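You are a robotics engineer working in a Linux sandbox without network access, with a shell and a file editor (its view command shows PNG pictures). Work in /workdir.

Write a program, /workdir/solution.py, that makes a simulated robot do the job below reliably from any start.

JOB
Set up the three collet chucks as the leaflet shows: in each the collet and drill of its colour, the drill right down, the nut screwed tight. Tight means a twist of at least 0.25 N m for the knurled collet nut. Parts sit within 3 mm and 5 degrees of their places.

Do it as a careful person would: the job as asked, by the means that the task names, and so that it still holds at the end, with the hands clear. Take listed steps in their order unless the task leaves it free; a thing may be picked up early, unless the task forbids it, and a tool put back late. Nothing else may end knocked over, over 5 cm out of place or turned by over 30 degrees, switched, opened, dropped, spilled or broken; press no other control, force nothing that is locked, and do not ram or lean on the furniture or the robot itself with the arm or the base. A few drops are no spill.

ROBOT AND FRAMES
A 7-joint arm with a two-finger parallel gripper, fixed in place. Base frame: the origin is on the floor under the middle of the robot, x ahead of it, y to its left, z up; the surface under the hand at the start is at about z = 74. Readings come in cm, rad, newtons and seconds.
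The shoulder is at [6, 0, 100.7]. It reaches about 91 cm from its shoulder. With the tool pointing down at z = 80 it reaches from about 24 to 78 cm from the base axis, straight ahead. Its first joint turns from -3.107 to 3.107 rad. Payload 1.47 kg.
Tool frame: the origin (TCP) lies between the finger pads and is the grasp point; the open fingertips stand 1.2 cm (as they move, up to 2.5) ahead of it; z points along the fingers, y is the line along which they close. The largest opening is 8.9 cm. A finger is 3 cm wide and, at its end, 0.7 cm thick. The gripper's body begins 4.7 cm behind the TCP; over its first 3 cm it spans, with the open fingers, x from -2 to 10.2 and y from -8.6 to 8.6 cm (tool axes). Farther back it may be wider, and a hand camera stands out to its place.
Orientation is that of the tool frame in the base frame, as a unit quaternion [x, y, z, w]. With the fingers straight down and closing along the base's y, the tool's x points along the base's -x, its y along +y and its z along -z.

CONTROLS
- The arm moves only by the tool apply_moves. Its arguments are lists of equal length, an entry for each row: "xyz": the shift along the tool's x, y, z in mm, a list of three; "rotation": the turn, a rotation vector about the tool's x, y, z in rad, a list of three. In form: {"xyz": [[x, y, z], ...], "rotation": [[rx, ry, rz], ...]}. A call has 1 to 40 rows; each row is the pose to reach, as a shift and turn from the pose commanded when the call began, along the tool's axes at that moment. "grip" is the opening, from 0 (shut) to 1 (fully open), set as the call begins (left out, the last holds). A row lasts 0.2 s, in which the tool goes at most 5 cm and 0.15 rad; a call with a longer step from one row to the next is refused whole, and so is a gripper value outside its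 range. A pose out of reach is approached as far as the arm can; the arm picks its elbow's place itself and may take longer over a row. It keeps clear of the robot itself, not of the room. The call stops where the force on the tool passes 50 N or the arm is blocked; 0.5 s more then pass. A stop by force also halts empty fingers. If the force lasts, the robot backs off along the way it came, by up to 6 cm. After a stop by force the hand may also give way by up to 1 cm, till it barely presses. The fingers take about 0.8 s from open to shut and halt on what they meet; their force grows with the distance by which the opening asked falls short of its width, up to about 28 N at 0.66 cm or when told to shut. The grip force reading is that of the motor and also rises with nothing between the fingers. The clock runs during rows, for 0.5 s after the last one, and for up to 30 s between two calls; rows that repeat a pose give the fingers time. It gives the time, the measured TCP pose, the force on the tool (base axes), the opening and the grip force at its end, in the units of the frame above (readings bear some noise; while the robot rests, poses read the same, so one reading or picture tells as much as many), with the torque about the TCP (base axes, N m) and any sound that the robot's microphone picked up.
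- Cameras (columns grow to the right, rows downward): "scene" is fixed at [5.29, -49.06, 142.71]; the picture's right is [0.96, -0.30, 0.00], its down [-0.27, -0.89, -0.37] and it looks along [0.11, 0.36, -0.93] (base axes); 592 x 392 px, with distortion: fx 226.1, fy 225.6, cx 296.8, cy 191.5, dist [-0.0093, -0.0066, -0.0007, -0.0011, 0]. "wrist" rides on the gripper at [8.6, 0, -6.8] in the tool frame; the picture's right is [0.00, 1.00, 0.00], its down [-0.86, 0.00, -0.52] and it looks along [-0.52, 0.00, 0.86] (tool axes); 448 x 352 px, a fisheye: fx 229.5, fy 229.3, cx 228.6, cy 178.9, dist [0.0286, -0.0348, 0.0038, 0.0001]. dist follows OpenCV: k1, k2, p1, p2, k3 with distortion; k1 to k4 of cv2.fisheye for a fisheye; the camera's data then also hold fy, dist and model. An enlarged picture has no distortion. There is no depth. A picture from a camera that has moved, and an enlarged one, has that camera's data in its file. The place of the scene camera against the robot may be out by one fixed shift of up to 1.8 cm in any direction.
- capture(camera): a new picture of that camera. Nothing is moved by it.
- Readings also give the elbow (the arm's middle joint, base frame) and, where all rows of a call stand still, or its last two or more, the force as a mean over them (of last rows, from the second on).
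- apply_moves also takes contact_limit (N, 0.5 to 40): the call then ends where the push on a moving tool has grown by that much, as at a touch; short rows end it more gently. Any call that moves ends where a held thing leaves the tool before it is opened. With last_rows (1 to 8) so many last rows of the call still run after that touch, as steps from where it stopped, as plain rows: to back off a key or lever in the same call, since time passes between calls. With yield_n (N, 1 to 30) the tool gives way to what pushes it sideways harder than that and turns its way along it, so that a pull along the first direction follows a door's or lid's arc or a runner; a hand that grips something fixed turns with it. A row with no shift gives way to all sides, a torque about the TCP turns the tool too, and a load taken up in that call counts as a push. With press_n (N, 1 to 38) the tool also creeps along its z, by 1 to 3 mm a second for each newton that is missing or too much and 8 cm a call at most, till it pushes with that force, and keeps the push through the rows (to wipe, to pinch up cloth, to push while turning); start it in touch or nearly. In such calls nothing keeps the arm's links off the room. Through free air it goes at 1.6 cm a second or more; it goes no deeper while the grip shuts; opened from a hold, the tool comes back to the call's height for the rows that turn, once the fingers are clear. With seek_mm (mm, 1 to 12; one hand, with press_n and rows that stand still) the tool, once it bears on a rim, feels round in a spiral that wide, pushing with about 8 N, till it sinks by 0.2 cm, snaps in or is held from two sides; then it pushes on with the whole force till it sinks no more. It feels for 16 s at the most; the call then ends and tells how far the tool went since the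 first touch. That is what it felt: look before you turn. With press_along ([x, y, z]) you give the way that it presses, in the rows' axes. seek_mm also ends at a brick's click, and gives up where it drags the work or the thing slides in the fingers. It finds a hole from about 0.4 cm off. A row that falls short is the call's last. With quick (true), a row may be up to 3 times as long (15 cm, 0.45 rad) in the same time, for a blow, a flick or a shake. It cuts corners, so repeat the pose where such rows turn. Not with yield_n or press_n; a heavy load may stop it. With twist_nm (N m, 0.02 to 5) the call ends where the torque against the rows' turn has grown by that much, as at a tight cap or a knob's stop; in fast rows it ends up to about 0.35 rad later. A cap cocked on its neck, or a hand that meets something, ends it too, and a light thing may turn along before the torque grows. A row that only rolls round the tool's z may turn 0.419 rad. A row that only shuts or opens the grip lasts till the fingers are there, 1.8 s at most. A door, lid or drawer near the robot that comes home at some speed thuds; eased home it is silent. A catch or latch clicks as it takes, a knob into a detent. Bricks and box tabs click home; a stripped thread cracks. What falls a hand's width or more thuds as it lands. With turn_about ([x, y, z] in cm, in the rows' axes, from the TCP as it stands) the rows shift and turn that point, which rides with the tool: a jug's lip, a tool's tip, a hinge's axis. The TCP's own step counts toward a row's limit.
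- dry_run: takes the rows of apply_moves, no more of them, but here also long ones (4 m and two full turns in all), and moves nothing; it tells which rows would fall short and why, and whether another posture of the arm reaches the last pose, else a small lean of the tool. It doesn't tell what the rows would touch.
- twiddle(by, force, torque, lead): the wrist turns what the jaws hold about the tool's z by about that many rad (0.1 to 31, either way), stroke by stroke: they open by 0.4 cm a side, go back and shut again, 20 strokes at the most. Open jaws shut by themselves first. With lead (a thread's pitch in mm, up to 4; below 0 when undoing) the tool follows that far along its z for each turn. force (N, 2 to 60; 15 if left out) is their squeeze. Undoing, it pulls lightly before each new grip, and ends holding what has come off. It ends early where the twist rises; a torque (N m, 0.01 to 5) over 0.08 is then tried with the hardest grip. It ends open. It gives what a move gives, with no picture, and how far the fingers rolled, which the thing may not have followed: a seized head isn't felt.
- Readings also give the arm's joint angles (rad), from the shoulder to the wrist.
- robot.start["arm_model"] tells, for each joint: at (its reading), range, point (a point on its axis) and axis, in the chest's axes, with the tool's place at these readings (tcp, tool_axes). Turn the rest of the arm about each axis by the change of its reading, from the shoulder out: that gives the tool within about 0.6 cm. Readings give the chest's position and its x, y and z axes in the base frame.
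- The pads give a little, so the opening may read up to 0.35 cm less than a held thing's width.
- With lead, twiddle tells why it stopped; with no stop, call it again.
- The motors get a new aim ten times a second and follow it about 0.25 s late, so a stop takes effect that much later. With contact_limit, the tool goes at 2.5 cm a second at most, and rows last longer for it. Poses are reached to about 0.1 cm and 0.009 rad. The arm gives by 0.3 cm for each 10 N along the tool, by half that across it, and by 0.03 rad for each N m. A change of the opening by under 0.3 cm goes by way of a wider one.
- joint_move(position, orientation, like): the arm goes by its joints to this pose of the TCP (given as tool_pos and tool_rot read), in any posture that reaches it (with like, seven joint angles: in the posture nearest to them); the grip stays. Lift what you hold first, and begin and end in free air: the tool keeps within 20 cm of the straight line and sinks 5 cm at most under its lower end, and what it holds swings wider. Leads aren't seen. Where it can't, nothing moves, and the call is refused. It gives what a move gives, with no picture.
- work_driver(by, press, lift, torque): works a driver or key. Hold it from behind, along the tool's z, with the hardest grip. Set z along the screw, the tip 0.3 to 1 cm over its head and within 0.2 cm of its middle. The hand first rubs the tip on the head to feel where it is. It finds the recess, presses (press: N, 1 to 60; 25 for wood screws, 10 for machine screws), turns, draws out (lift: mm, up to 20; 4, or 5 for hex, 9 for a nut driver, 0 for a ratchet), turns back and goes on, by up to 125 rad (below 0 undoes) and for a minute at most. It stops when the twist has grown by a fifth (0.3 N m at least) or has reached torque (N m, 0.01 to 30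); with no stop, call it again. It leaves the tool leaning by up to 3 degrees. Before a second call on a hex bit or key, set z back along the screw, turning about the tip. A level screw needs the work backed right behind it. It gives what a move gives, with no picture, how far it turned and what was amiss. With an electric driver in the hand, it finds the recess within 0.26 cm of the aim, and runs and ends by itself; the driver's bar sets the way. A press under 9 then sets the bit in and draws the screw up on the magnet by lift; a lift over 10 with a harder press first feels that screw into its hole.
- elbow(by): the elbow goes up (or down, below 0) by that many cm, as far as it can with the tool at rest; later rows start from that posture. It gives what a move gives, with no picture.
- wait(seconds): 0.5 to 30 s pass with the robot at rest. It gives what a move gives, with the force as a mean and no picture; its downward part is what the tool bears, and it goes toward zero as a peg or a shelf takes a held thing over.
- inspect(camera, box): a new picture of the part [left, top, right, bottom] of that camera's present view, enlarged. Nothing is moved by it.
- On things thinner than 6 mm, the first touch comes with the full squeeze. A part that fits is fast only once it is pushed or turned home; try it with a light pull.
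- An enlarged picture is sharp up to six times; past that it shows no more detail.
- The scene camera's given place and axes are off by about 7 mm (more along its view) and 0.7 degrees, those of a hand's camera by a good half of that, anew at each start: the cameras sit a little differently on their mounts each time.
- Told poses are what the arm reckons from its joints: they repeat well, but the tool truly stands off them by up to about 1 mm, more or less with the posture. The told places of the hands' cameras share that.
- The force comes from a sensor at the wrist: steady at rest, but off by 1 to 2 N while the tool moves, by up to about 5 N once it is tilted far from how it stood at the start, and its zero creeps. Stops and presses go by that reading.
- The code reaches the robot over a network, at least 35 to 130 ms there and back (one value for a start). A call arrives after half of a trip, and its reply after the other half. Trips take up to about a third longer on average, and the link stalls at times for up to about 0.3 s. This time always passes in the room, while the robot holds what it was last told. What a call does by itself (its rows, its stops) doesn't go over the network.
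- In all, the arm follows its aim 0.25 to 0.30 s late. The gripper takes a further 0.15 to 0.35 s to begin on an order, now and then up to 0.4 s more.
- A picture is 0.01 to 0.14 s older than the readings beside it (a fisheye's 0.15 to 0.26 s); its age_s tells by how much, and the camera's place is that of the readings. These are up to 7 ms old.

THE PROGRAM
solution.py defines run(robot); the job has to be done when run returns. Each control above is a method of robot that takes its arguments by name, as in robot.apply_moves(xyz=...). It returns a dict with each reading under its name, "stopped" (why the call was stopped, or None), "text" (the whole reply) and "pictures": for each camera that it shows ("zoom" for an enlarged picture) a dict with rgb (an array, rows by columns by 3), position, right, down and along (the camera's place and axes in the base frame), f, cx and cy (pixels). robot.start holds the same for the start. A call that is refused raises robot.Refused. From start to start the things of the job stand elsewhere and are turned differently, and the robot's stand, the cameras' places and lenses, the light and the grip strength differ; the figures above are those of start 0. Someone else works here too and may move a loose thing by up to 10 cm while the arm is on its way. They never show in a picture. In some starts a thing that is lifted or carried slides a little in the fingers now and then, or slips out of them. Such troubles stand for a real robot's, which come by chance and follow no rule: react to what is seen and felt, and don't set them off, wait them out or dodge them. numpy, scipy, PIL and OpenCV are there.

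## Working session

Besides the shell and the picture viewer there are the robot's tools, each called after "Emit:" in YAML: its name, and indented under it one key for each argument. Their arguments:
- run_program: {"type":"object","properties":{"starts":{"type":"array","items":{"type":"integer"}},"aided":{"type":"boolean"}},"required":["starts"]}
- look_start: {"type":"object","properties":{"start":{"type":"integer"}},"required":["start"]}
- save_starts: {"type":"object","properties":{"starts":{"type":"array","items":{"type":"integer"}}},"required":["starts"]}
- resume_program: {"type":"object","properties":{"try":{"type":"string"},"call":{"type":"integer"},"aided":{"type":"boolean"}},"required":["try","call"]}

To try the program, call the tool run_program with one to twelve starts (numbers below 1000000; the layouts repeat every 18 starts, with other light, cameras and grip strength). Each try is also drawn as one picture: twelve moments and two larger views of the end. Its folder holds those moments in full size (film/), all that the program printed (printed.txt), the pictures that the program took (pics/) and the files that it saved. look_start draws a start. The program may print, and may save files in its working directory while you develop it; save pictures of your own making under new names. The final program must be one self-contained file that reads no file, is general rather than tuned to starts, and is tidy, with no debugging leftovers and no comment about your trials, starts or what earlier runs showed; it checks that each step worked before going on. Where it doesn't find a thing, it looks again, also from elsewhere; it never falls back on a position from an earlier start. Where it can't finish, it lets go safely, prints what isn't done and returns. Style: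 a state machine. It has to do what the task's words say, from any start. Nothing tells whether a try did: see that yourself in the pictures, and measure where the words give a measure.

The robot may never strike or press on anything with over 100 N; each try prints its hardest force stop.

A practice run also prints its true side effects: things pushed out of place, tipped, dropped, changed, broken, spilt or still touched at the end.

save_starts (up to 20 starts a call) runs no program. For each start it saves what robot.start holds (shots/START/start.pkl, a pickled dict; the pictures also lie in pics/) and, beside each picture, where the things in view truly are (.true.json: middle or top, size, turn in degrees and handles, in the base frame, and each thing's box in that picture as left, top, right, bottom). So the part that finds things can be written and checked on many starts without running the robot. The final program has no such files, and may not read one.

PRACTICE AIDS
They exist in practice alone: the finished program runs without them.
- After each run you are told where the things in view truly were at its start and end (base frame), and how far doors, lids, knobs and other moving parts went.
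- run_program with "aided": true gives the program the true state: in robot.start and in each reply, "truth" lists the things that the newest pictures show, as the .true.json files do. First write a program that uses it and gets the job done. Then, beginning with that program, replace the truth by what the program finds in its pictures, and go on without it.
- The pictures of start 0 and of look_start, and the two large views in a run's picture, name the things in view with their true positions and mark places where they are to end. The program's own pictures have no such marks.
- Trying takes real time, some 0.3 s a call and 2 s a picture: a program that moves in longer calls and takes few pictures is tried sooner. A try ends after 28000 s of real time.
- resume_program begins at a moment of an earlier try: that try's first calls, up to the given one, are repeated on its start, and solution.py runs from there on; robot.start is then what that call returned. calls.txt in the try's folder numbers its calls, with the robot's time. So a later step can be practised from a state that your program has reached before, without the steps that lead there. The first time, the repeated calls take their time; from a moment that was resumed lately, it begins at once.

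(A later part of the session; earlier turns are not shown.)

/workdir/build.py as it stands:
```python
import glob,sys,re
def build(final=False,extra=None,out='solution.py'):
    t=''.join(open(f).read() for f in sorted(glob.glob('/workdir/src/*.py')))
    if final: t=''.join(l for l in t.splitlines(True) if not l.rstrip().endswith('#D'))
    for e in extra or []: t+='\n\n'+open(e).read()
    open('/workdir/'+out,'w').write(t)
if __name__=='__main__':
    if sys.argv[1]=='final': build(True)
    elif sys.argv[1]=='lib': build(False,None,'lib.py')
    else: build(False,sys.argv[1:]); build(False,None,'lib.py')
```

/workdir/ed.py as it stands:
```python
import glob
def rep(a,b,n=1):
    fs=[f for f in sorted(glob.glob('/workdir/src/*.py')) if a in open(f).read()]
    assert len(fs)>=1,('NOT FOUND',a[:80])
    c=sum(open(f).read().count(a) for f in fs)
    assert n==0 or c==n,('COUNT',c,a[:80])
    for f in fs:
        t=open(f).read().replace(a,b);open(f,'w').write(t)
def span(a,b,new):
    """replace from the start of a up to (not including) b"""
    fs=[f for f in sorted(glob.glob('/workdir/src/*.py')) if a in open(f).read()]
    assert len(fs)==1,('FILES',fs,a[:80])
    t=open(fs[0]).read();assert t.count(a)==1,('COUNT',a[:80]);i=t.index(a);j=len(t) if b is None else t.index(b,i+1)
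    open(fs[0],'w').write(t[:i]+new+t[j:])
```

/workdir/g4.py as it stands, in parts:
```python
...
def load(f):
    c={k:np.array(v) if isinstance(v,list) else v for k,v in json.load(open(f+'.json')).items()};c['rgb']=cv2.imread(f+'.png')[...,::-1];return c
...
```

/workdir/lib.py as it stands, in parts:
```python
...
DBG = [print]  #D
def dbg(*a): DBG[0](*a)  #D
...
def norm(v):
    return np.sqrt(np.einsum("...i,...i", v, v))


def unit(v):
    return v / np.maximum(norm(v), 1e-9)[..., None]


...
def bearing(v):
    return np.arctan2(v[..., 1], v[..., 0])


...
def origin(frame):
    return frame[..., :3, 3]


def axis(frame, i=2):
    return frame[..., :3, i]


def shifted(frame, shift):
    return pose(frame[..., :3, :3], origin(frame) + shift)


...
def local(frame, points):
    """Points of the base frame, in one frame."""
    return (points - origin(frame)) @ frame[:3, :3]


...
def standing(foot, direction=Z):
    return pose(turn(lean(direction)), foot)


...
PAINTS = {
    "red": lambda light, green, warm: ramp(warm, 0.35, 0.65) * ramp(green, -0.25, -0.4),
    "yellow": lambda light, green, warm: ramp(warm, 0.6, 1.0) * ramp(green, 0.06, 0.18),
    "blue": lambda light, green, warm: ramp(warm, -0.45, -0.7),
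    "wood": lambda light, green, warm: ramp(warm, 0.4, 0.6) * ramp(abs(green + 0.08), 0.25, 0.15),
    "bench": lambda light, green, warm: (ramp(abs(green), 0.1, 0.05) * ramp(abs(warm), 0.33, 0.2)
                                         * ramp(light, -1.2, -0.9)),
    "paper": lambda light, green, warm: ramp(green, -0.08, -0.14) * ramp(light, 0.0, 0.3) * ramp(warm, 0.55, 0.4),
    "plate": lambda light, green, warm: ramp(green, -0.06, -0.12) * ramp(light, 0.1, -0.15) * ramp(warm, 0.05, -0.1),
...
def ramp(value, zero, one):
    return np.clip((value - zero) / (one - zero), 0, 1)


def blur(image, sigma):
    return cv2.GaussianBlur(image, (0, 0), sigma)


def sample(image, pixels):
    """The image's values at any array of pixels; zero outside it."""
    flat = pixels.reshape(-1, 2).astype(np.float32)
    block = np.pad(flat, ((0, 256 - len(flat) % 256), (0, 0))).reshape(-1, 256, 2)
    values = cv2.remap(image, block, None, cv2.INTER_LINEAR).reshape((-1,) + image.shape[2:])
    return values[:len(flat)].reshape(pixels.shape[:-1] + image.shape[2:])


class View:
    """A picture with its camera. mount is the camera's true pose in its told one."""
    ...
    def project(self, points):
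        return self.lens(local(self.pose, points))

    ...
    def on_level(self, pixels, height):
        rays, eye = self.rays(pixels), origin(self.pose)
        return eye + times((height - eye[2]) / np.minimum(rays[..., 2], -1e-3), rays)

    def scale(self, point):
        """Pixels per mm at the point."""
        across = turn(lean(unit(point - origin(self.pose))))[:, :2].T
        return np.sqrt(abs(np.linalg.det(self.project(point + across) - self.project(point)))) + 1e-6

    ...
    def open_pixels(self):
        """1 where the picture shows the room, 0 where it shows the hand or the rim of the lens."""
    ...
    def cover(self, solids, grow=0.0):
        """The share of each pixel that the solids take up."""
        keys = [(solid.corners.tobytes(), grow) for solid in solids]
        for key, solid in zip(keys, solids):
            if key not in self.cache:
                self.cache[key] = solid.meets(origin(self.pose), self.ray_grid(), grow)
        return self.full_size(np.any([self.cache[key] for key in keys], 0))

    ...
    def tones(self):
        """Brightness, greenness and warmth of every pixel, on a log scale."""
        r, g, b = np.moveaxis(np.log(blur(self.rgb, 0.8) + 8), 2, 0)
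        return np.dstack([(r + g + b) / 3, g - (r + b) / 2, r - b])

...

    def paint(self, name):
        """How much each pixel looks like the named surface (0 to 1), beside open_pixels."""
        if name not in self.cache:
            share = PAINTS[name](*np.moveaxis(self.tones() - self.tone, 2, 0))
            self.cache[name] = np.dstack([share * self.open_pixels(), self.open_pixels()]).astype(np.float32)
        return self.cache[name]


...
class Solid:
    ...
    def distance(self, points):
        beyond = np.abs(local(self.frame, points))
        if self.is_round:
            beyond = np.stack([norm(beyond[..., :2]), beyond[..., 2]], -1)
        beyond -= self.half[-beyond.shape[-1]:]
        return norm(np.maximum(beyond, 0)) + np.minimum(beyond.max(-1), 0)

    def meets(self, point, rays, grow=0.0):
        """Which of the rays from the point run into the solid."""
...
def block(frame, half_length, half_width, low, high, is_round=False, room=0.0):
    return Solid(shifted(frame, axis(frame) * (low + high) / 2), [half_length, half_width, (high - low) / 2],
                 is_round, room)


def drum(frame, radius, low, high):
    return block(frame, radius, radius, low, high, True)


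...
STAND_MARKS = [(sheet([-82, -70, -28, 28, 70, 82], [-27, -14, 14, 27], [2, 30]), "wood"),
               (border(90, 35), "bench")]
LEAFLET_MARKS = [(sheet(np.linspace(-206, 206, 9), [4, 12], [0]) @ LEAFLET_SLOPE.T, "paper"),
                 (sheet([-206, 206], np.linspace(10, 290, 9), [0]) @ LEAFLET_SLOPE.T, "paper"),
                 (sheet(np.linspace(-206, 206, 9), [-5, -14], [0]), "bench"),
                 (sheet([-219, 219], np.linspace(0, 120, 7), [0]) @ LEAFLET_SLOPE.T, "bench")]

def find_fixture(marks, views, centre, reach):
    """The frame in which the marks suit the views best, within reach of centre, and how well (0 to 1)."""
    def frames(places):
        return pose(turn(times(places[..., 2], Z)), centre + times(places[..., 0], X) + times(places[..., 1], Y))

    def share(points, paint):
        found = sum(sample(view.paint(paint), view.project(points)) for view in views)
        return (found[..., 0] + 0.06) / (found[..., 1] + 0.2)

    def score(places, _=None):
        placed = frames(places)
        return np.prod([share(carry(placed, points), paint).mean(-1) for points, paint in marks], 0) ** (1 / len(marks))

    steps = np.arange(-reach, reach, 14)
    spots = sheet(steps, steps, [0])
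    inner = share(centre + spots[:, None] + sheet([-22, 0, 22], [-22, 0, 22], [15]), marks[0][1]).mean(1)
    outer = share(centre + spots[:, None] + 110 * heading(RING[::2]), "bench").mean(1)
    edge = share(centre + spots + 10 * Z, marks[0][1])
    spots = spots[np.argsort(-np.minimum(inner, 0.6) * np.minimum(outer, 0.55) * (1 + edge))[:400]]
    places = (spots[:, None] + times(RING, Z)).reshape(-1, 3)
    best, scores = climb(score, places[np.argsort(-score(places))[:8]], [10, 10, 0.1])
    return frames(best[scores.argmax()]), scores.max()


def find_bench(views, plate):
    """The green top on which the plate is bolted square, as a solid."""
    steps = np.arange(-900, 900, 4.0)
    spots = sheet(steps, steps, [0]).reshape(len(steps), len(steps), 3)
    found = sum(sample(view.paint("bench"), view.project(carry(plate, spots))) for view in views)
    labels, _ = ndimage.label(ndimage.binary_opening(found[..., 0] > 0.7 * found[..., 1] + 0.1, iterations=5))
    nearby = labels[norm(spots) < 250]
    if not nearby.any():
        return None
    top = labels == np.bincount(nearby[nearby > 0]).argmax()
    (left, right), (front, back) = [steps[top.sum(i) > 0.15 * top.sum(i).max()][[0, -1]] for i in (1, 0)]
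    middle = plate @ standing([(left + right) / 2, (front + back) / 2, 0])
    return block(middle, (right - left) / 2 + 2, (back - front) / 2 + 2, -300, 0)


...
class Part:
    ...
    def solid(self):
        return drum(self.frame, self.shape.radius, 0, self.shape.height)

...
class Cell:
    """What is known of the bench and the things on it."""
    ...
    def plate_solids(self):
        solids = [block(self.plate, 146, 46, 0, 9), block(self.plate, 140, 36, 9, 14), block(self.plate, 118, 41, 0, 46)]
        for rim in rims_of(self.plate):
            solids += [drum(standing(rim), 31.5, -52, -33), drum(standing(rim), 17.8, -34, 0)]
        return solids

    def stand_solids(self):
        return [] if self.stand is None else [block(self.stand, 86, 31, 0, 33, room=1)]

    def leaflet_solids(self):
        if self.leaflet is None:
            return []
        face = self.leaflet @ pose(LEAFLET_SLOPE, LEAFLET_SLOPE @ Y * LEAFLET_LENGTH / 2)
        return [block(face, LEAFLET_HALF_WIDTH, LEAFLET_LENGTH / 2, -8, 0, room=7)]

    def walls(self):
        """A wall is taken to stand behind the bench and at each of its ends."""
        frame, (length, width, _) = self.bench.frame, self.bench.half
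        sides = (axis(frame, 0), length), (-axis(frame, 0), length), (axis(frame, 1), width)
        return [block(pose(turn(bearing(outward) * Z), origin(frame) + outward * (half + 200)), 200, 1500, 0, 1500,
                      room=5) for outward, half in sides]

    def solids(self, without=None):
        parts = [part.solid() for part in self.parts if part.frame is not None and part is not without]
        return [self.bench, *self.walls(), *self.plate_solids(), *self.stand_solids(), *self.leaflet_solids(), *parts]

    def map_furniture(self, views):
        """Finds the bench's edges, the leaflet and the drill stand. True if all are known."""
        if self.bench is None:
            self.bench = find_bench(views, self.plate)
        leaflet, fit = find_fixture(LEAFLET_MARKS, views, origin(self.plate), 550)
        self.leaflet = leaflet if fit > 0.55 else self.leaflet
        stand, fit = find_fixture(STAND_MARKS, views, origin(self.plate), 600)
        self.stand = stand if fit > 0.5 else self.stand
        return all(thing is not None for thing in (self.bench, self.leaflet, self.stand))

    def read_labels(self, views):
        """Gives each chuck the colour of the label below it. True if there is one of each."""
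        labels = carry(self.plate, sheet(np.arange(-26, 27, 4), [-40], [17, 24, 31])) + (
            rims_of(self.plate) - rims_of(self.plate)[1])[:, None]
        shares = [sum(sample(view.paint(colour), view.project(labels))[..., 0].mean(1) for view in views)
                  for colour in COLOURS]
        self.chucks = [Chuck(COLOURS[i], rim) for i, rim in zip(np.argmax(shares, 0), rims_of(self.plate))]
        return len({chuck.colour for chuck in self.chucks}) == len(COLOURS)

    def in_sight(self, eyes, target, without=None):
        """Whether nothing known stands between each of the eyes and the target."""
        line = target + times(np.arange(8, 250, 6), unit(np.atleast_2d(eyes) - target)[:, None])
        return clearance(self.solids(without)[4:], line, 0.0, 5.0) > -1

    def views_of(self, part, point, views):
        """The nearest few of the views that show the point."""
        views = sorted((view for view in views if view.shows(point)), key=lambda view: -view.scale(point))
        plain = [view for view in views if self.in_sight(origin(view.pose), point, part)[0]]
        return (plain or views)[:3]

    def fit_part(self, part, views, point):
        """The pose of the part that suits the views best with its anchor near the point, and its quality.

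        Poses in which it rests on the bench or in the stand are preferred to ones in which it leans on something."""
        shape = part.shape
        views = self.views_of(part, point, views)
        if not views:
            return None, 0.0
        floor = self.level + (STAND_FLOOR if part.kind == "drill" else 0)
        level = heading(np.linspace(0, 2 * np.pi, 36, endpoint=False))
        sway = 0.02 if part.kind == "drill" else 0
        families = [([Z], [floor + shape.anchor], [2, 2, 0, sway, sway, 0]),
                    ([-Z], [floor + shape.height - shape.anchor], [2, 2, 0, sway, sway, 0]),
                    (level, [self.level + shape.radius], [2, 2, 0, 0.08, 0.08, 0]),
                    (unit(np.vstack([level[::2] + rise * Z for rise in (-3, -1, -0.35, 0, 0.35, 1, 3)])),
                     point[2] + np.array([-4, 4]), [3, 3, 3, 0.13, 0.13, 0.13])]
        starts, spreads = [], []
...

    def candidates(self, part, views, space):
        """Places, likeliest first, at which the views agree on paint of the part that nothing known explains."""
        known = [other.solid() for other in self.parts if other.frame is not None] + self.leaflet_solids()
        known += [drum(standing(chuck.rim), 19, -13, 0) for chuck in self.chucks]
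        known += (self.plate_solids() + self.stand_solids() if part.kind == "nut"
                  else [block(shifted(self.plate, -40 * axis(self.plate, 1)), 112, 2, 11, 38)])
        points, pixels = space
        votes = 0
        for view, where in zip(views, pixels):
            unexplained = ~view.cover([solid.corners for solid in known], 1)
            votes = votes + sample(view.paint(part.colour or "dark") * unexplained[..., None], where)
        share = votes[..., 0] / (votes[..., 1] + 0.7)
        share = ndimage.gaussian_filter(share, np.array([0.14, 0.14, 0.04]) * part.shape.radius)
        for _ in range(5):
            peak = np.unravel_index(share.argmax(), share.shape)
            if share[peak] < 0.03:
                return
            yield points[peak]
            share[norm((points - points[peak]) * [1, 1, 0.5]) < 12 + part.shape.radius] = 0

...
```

View /workdir/pics/m.png

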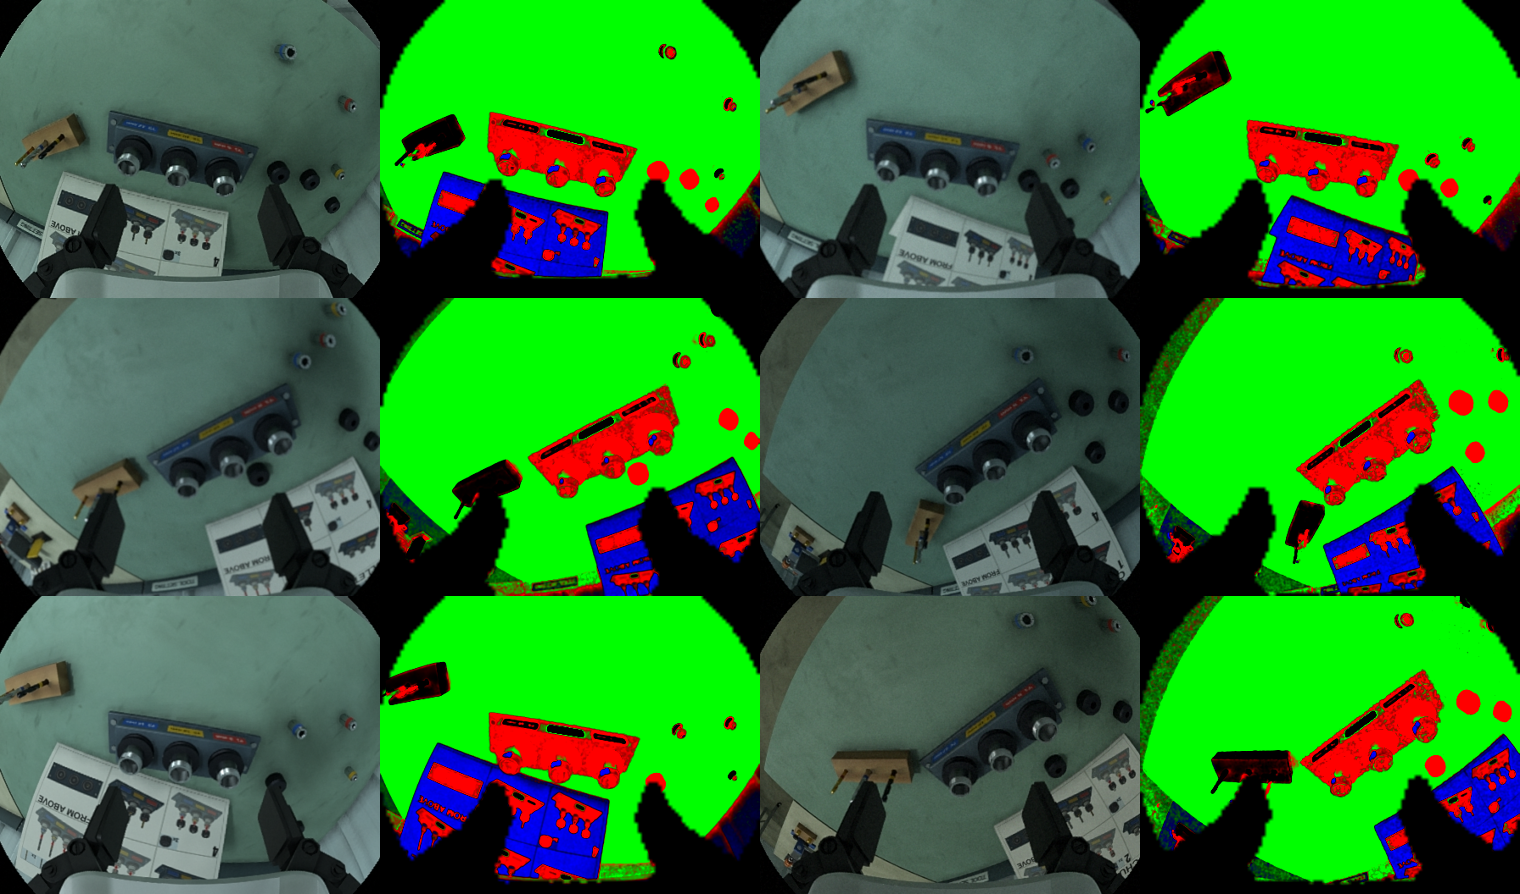

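```bash
cd /workdir && cat > e2.py <<'E'
from ed import *
rep('''ramp(green, -0.08, -0.14) * ramp(light, 0.0, 0.3) * ramp(warm, 0.55, 0.4),''','''ramp(green, -0.06, -0.1) * ramp(light, -0.2, 0.05) * ramp(warm, 0.45, 0.3),''')
span('''    def paint(self, name):''',None,'''    def paint(self, name, hidden=()):
        """How much each pixel looks like the named surface (0 to 1), beside whether it shows what is sought.

        Pixels that show the hand or one of the hidden solids don't."""
        if name not in self.cache:
            share = PAINTS[name](*np.moveaxis(self.tones() - self.tone, 2, 0))
            self.cache[name] = np.dstack([share * self.open_pixels(), self.open_pixels()]).astype(np.float32)
        return self.cache[name] * (self.cover(hidden, 2.0) < 0.2)[..., None] if hidden else self.cache[name]
''')
rep('def find_fixture(marks, views, centre, reach):','def find_fixture(marks, views, centre, reach, hidden=()):')
rep('''(0 to 1)."""
    def frames(places):''','''(0 to 1)."""
    paints = {name: [view.paint(name, hidden) for view in views] for name in {"bench", *(name for _, name in marks)}}

    def frames(places):''')
rep('''        found = sum(sample(view.paint(paint), view.project(points)) for view in views)
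        return (found''','''        found = sum(sample(image, view.project(points)) for view, image in zip(views, paints[paint]))
        return (found''')
span('''    def map_furniture(self, views):''','''    def read_labels''','''    def map_furniture(self, views):
        """Finds the bench's edges, the leaflet and the drill stand. True if all are known."""
        if self.bench is None:
            self.bench = find_bench(views, self.plate)
        leaflet, fit = find_fixture(LEAFLET_MARKS, views, origin(self.plate), 550, self.plate_solids())
        self.leaflet = leaflet if fit > 0.6 else self.leaflet
        dbg("leaflet", origin(leaflet).round(), round(bearing(axis(leaflet, 0)), 2), "%.2f" % fit)  #D
        stand, fit = find_fixture(STAND_MARKS, views, origin(self.plate), 600, self.plate_solids())
        self.stand = stand if fit > 0.5 else self.stand
        dbg("stand", origin(stand).round(), round(bearing(axis(stand, 0)), 2), "%.2f" % fit)  #D
        return all(thing is not None for thing in (self.bench, self.leaflet, self.stand))

''')
span('''    def in_sight(self, eyes''','''    def fit_part''','''    def in_sight(self, eyes, target, without=None):
        """Whether nothing known stands between each of the eyes and the target."""
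        return ~np.any([solid.meets(target, unit(eyes - target)) for solid in self.things(without)
                        if solid.distance(target) > 0], 0)

''')
span('''    def solids(self, without=None):''','''    def map_furniture''','''    def part_solids(self, without=None):
        return [part.solid() for part in self.parts if part.frame is not None and part is not without]

    def things(self, without=None):
        return self.plate_solids() + self.stand_solids() + self.leaflet_solids() + self.part_solids(without)

    def solids(self, without=None):
        return [self.bench, *self.walls(), *self.things(without)]

''')
span('''    def candidates(self, part''',None,'''    def candidates(self, part, views, near=None):
        """Places, likeliest first, at which the views agree on paint of the part that nothing known explains."""
        labels = block(shifted(self.plate, -40 * axis(self.plate, 1)), 112, 2, 11, 38)
        rims = [drum(standing(chuck.rim), 17, -13, -2) for chuck in self.chucks]
        known = [labels, *rims, *self.leaflet_solids(), *self.part_solids()] if part.colour else self.things()
        heights = self.level + np.arange(3, 175, 3.0)
        images, points = [], [np.empty((0, 3))]
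        for view in views:
            size = part.shape.radius * view.scale(view.on_level(view.size / 2, self.level) if near is None else near)
            image = view.paint(part.colour or "dark", known) * view.cover([self.bench], -8.0)[..., None]
            images.append(blur(image, 0.4 * size + 0.5))
            amount = images[-1][..., 0]
            peaks = np.argwhere((amount == ndimage.maximum_filter(amount, int(2 * size + 3))) & (amount > 0.05))
            peaks = peaks[np.argsort(-amount[tuple(peaks.T)])[:10], ::-1]
            points.append(view.on_level(peaks[:, None], heights).reshape(-1, 3))
        points = np.vstack(points)
        votes = sum(np.sqrt(np.abs(sample(image, view.project(points)))) for view, image in zip(views, images))
        scores = votes[:, 0] / (votes[:, 1] + 1.5) * (1 - (points[:, 2] - self.level) / 600)
        if near is not None:
            scores *= norm((points - near) * [1, 1, 0.5]) < 30
        places = []
        while len(places) < 3 and scores.max(initial=0) > 0.08:
            places.append(points[scores.argmax()])
            dbg("  cand", str(part), places[-1].round(), "%.2f" % scores.max())  #D
            scores[norm((points - places[-1]) * [1, 1, 0.5]) < 12 + part.shape.radius] = 0
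        return places
''')
rep('''        views = self.views_of(part, point, views)
        if not views:
            return None, 0.0
''','')
rep('(back - front) / 2 + 2, -300, 0)','(back - front) / 2 + 2, -40, 0, room=-1.2)')
E
python3 e2.py; python3 build.py lib; cat > t7.py <<'E'
from lib import *
import lib,pickle,time,sys
np.set_printoptions(suppress=True,precision=1,linewidth=200)
for n in (2,5,7,8,9,14):
    D=pickle.load(open(f'runs/015_start{n}/log.pkl','rb'));t=time.time()
    W=[View(l['pic'],l['hand'],l['w'],D['M']) for l in D['log'] if l['tag']=='wide']
    for w in W:w.tone=W[0].tone
    W=W[:5]
    out=[];lib.DBG[0]=lambda *a:out.append(a)
    c=Cell(D['P'],np.array([60,0,1007.]));ok=c.map_furniture(W),c.read_labels(W);t1=time.time()
    TR={(x['name'],tuple(x['centre'])):x for k in D['truth'] for x in k}.values()
    st=[x for x in TR if x['name']=='drill stand'][0];lf=[x for x in TR if x['name']=='leaflet'][0]
    print(n,ok,out[0][-1],out[1][-1],'stand',local(c.stand,np.array(st['centre'])*10),round(np.degrees(bearing(axis(c.stand,0)))-st['yaw'],1),'leaf',local(c.leaflet,np.array(lf['centre'])*10),round(np.degrees(bearing(axis(c.leaflet,0)))-lf['yaw'],1))
    s=''
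    for p in c.parts:
        out.clear();C=c.candidates(p,W)
        T=[np.r_[np.array(x['centre'][:2])*10,x['foot_top_z'][0]*10] for x in TR if x['name'].endswith(p.kind) and x['name'].startswith(p.colour or '')]
        if not C: s+=f' [{p} NONE]';continue
        f=min(T,key=lambda f:norm(f-C[0]));p.frame=standing(f)
        s+=' [%s %s %s]'%(str(p)[0]+p.kind[0],(C[0]-f-Z*p.shape.anchor).round().astype(int),'/'.join(o[-1][1:] for o in out))
    print(s,'%.1f %.1f'%(t1-t,time.time()-t1))
E
python3 t7.py
```

```text
2 (True, True) 0.91 0.63 stand [ 1.3 -2.6 15.9] 1.6 leaf [  2.2  93.  132.9] 0.1
 [rc [-3 -9 -7] .24/.18/.15] [yc [-385 -478   17] .32/.30/.22] [bc [  1  -4 -19] .29/.18/.12] [red drill NONE] [yd [-1  0 -6] .50/.34/.33] [bd [ 16 -20 -39] .11] [nn [  2  -3 -11] .69/.67/.58] [nn [  4  -1 -11] .67/.58/.55] [nn [  8   4 -11] .59/.55/.48] 1.3 0.4
5 (True, True) 0.77 0.64 stand [10.   0.8 15.3] 0.3 leaf [  1.4  93.8 132.3] -0.1
 [rc [-5 -1 -9] .20/.17/.17] [yc [-620 -358   12] .21/.18/.17] [bc [-6 -7 -6] .24/.19/.14] [red drill NONE] [yd [ -1   0 -11] .35/.29/.20] [blue drill NONE] [nn [  3   0 -11] .64/.62/.53] [nn [ -1  -2 -11] .62/.50/.47] [nn [  8  -2 -11] .50/.47/.39] 1.3 0.4
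7 (True, True) 0.85 0.60 stand [ 9.7 -0.6 14.6] -0.0 leaf [ -1.7  96.4 131.6] 0.7
 [rc [-4 -8 -6] .14/.09/.09] [yc [  99 -507   15] .15/.13/.12] [bc [ -6  -5 -12] .14/.10/.10] [red drill NONE] [yd [-1 -2 -8] .24/.23/.22] [blue drill NONE] [nn [ 2 -2 -7] .66/.63/.60] [nn [  3   1 -10] .63/.60/.56] [nn [  5   2 -10] .60/.56/.48] 1.1 0.4
8 (True, True) 0.83 0.62 stand [-1.2  1.6 14.9] 181.3 leaf [ -3.4  96.  131.9] -0.1
 [rc [-5 -6 -6] .18/.13/.13] [yc [ 235 -436   18] .30/.16/.12] [bc [  1   3 -15] .24/.13/.11] [red drill NONE] [yd [-1  0 -5] .48/.23/.20] [blue drill NONE] [nn [  2   1 -10] .65/.64/.62] [nn [  3  -2 -10] .64/.62/.54] [nn [  7  -1 -10] .62/.54/.42] 1.2 0.4
9 (True, True) 0.88 0.61 stand [-4.6  2.5 16.3] 181.4 leaf [  0.4  92.1 133.3] 0.6
 [rc [  2  -8 -10] .27/.17/.13] [yc [ -77 -820   53] .25/.25/.21] [bc [ -1  -8 -10] .20/.13/.12] [red drill NONE] [yd [  20 -109   33] .39/.23/.19] [blue drill NONE] [nn [  4   2 -12] .64/.61/.54] [nn [ 6  2 -9] .61/.54/.52] [nn [ 12   4 -12] .52/.48/.41] 1.2 0.4
14 (True, True) 0.79 0.56 stand [-2.3 -1.7 14.7] 1.3 leaf [  1.8  95.6 131.7] 0.1
 [rc [-1 -8 -6] .15/.12/.11] [yc [ -34 -551   51] .23/.21/.16] [bc [ -5 -11  -3] .14/.10/.09] [red drill NONE] [yd [-71 -83  31] .35/.34/.20] [blue drill NONE] [nn [  1  -1 -10] .67/.63/.63] [nn [ 3  1 -7] .63/.63/.53] [nn [  4   2 -10] .63/.53/.47] 1.1 0.3
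```

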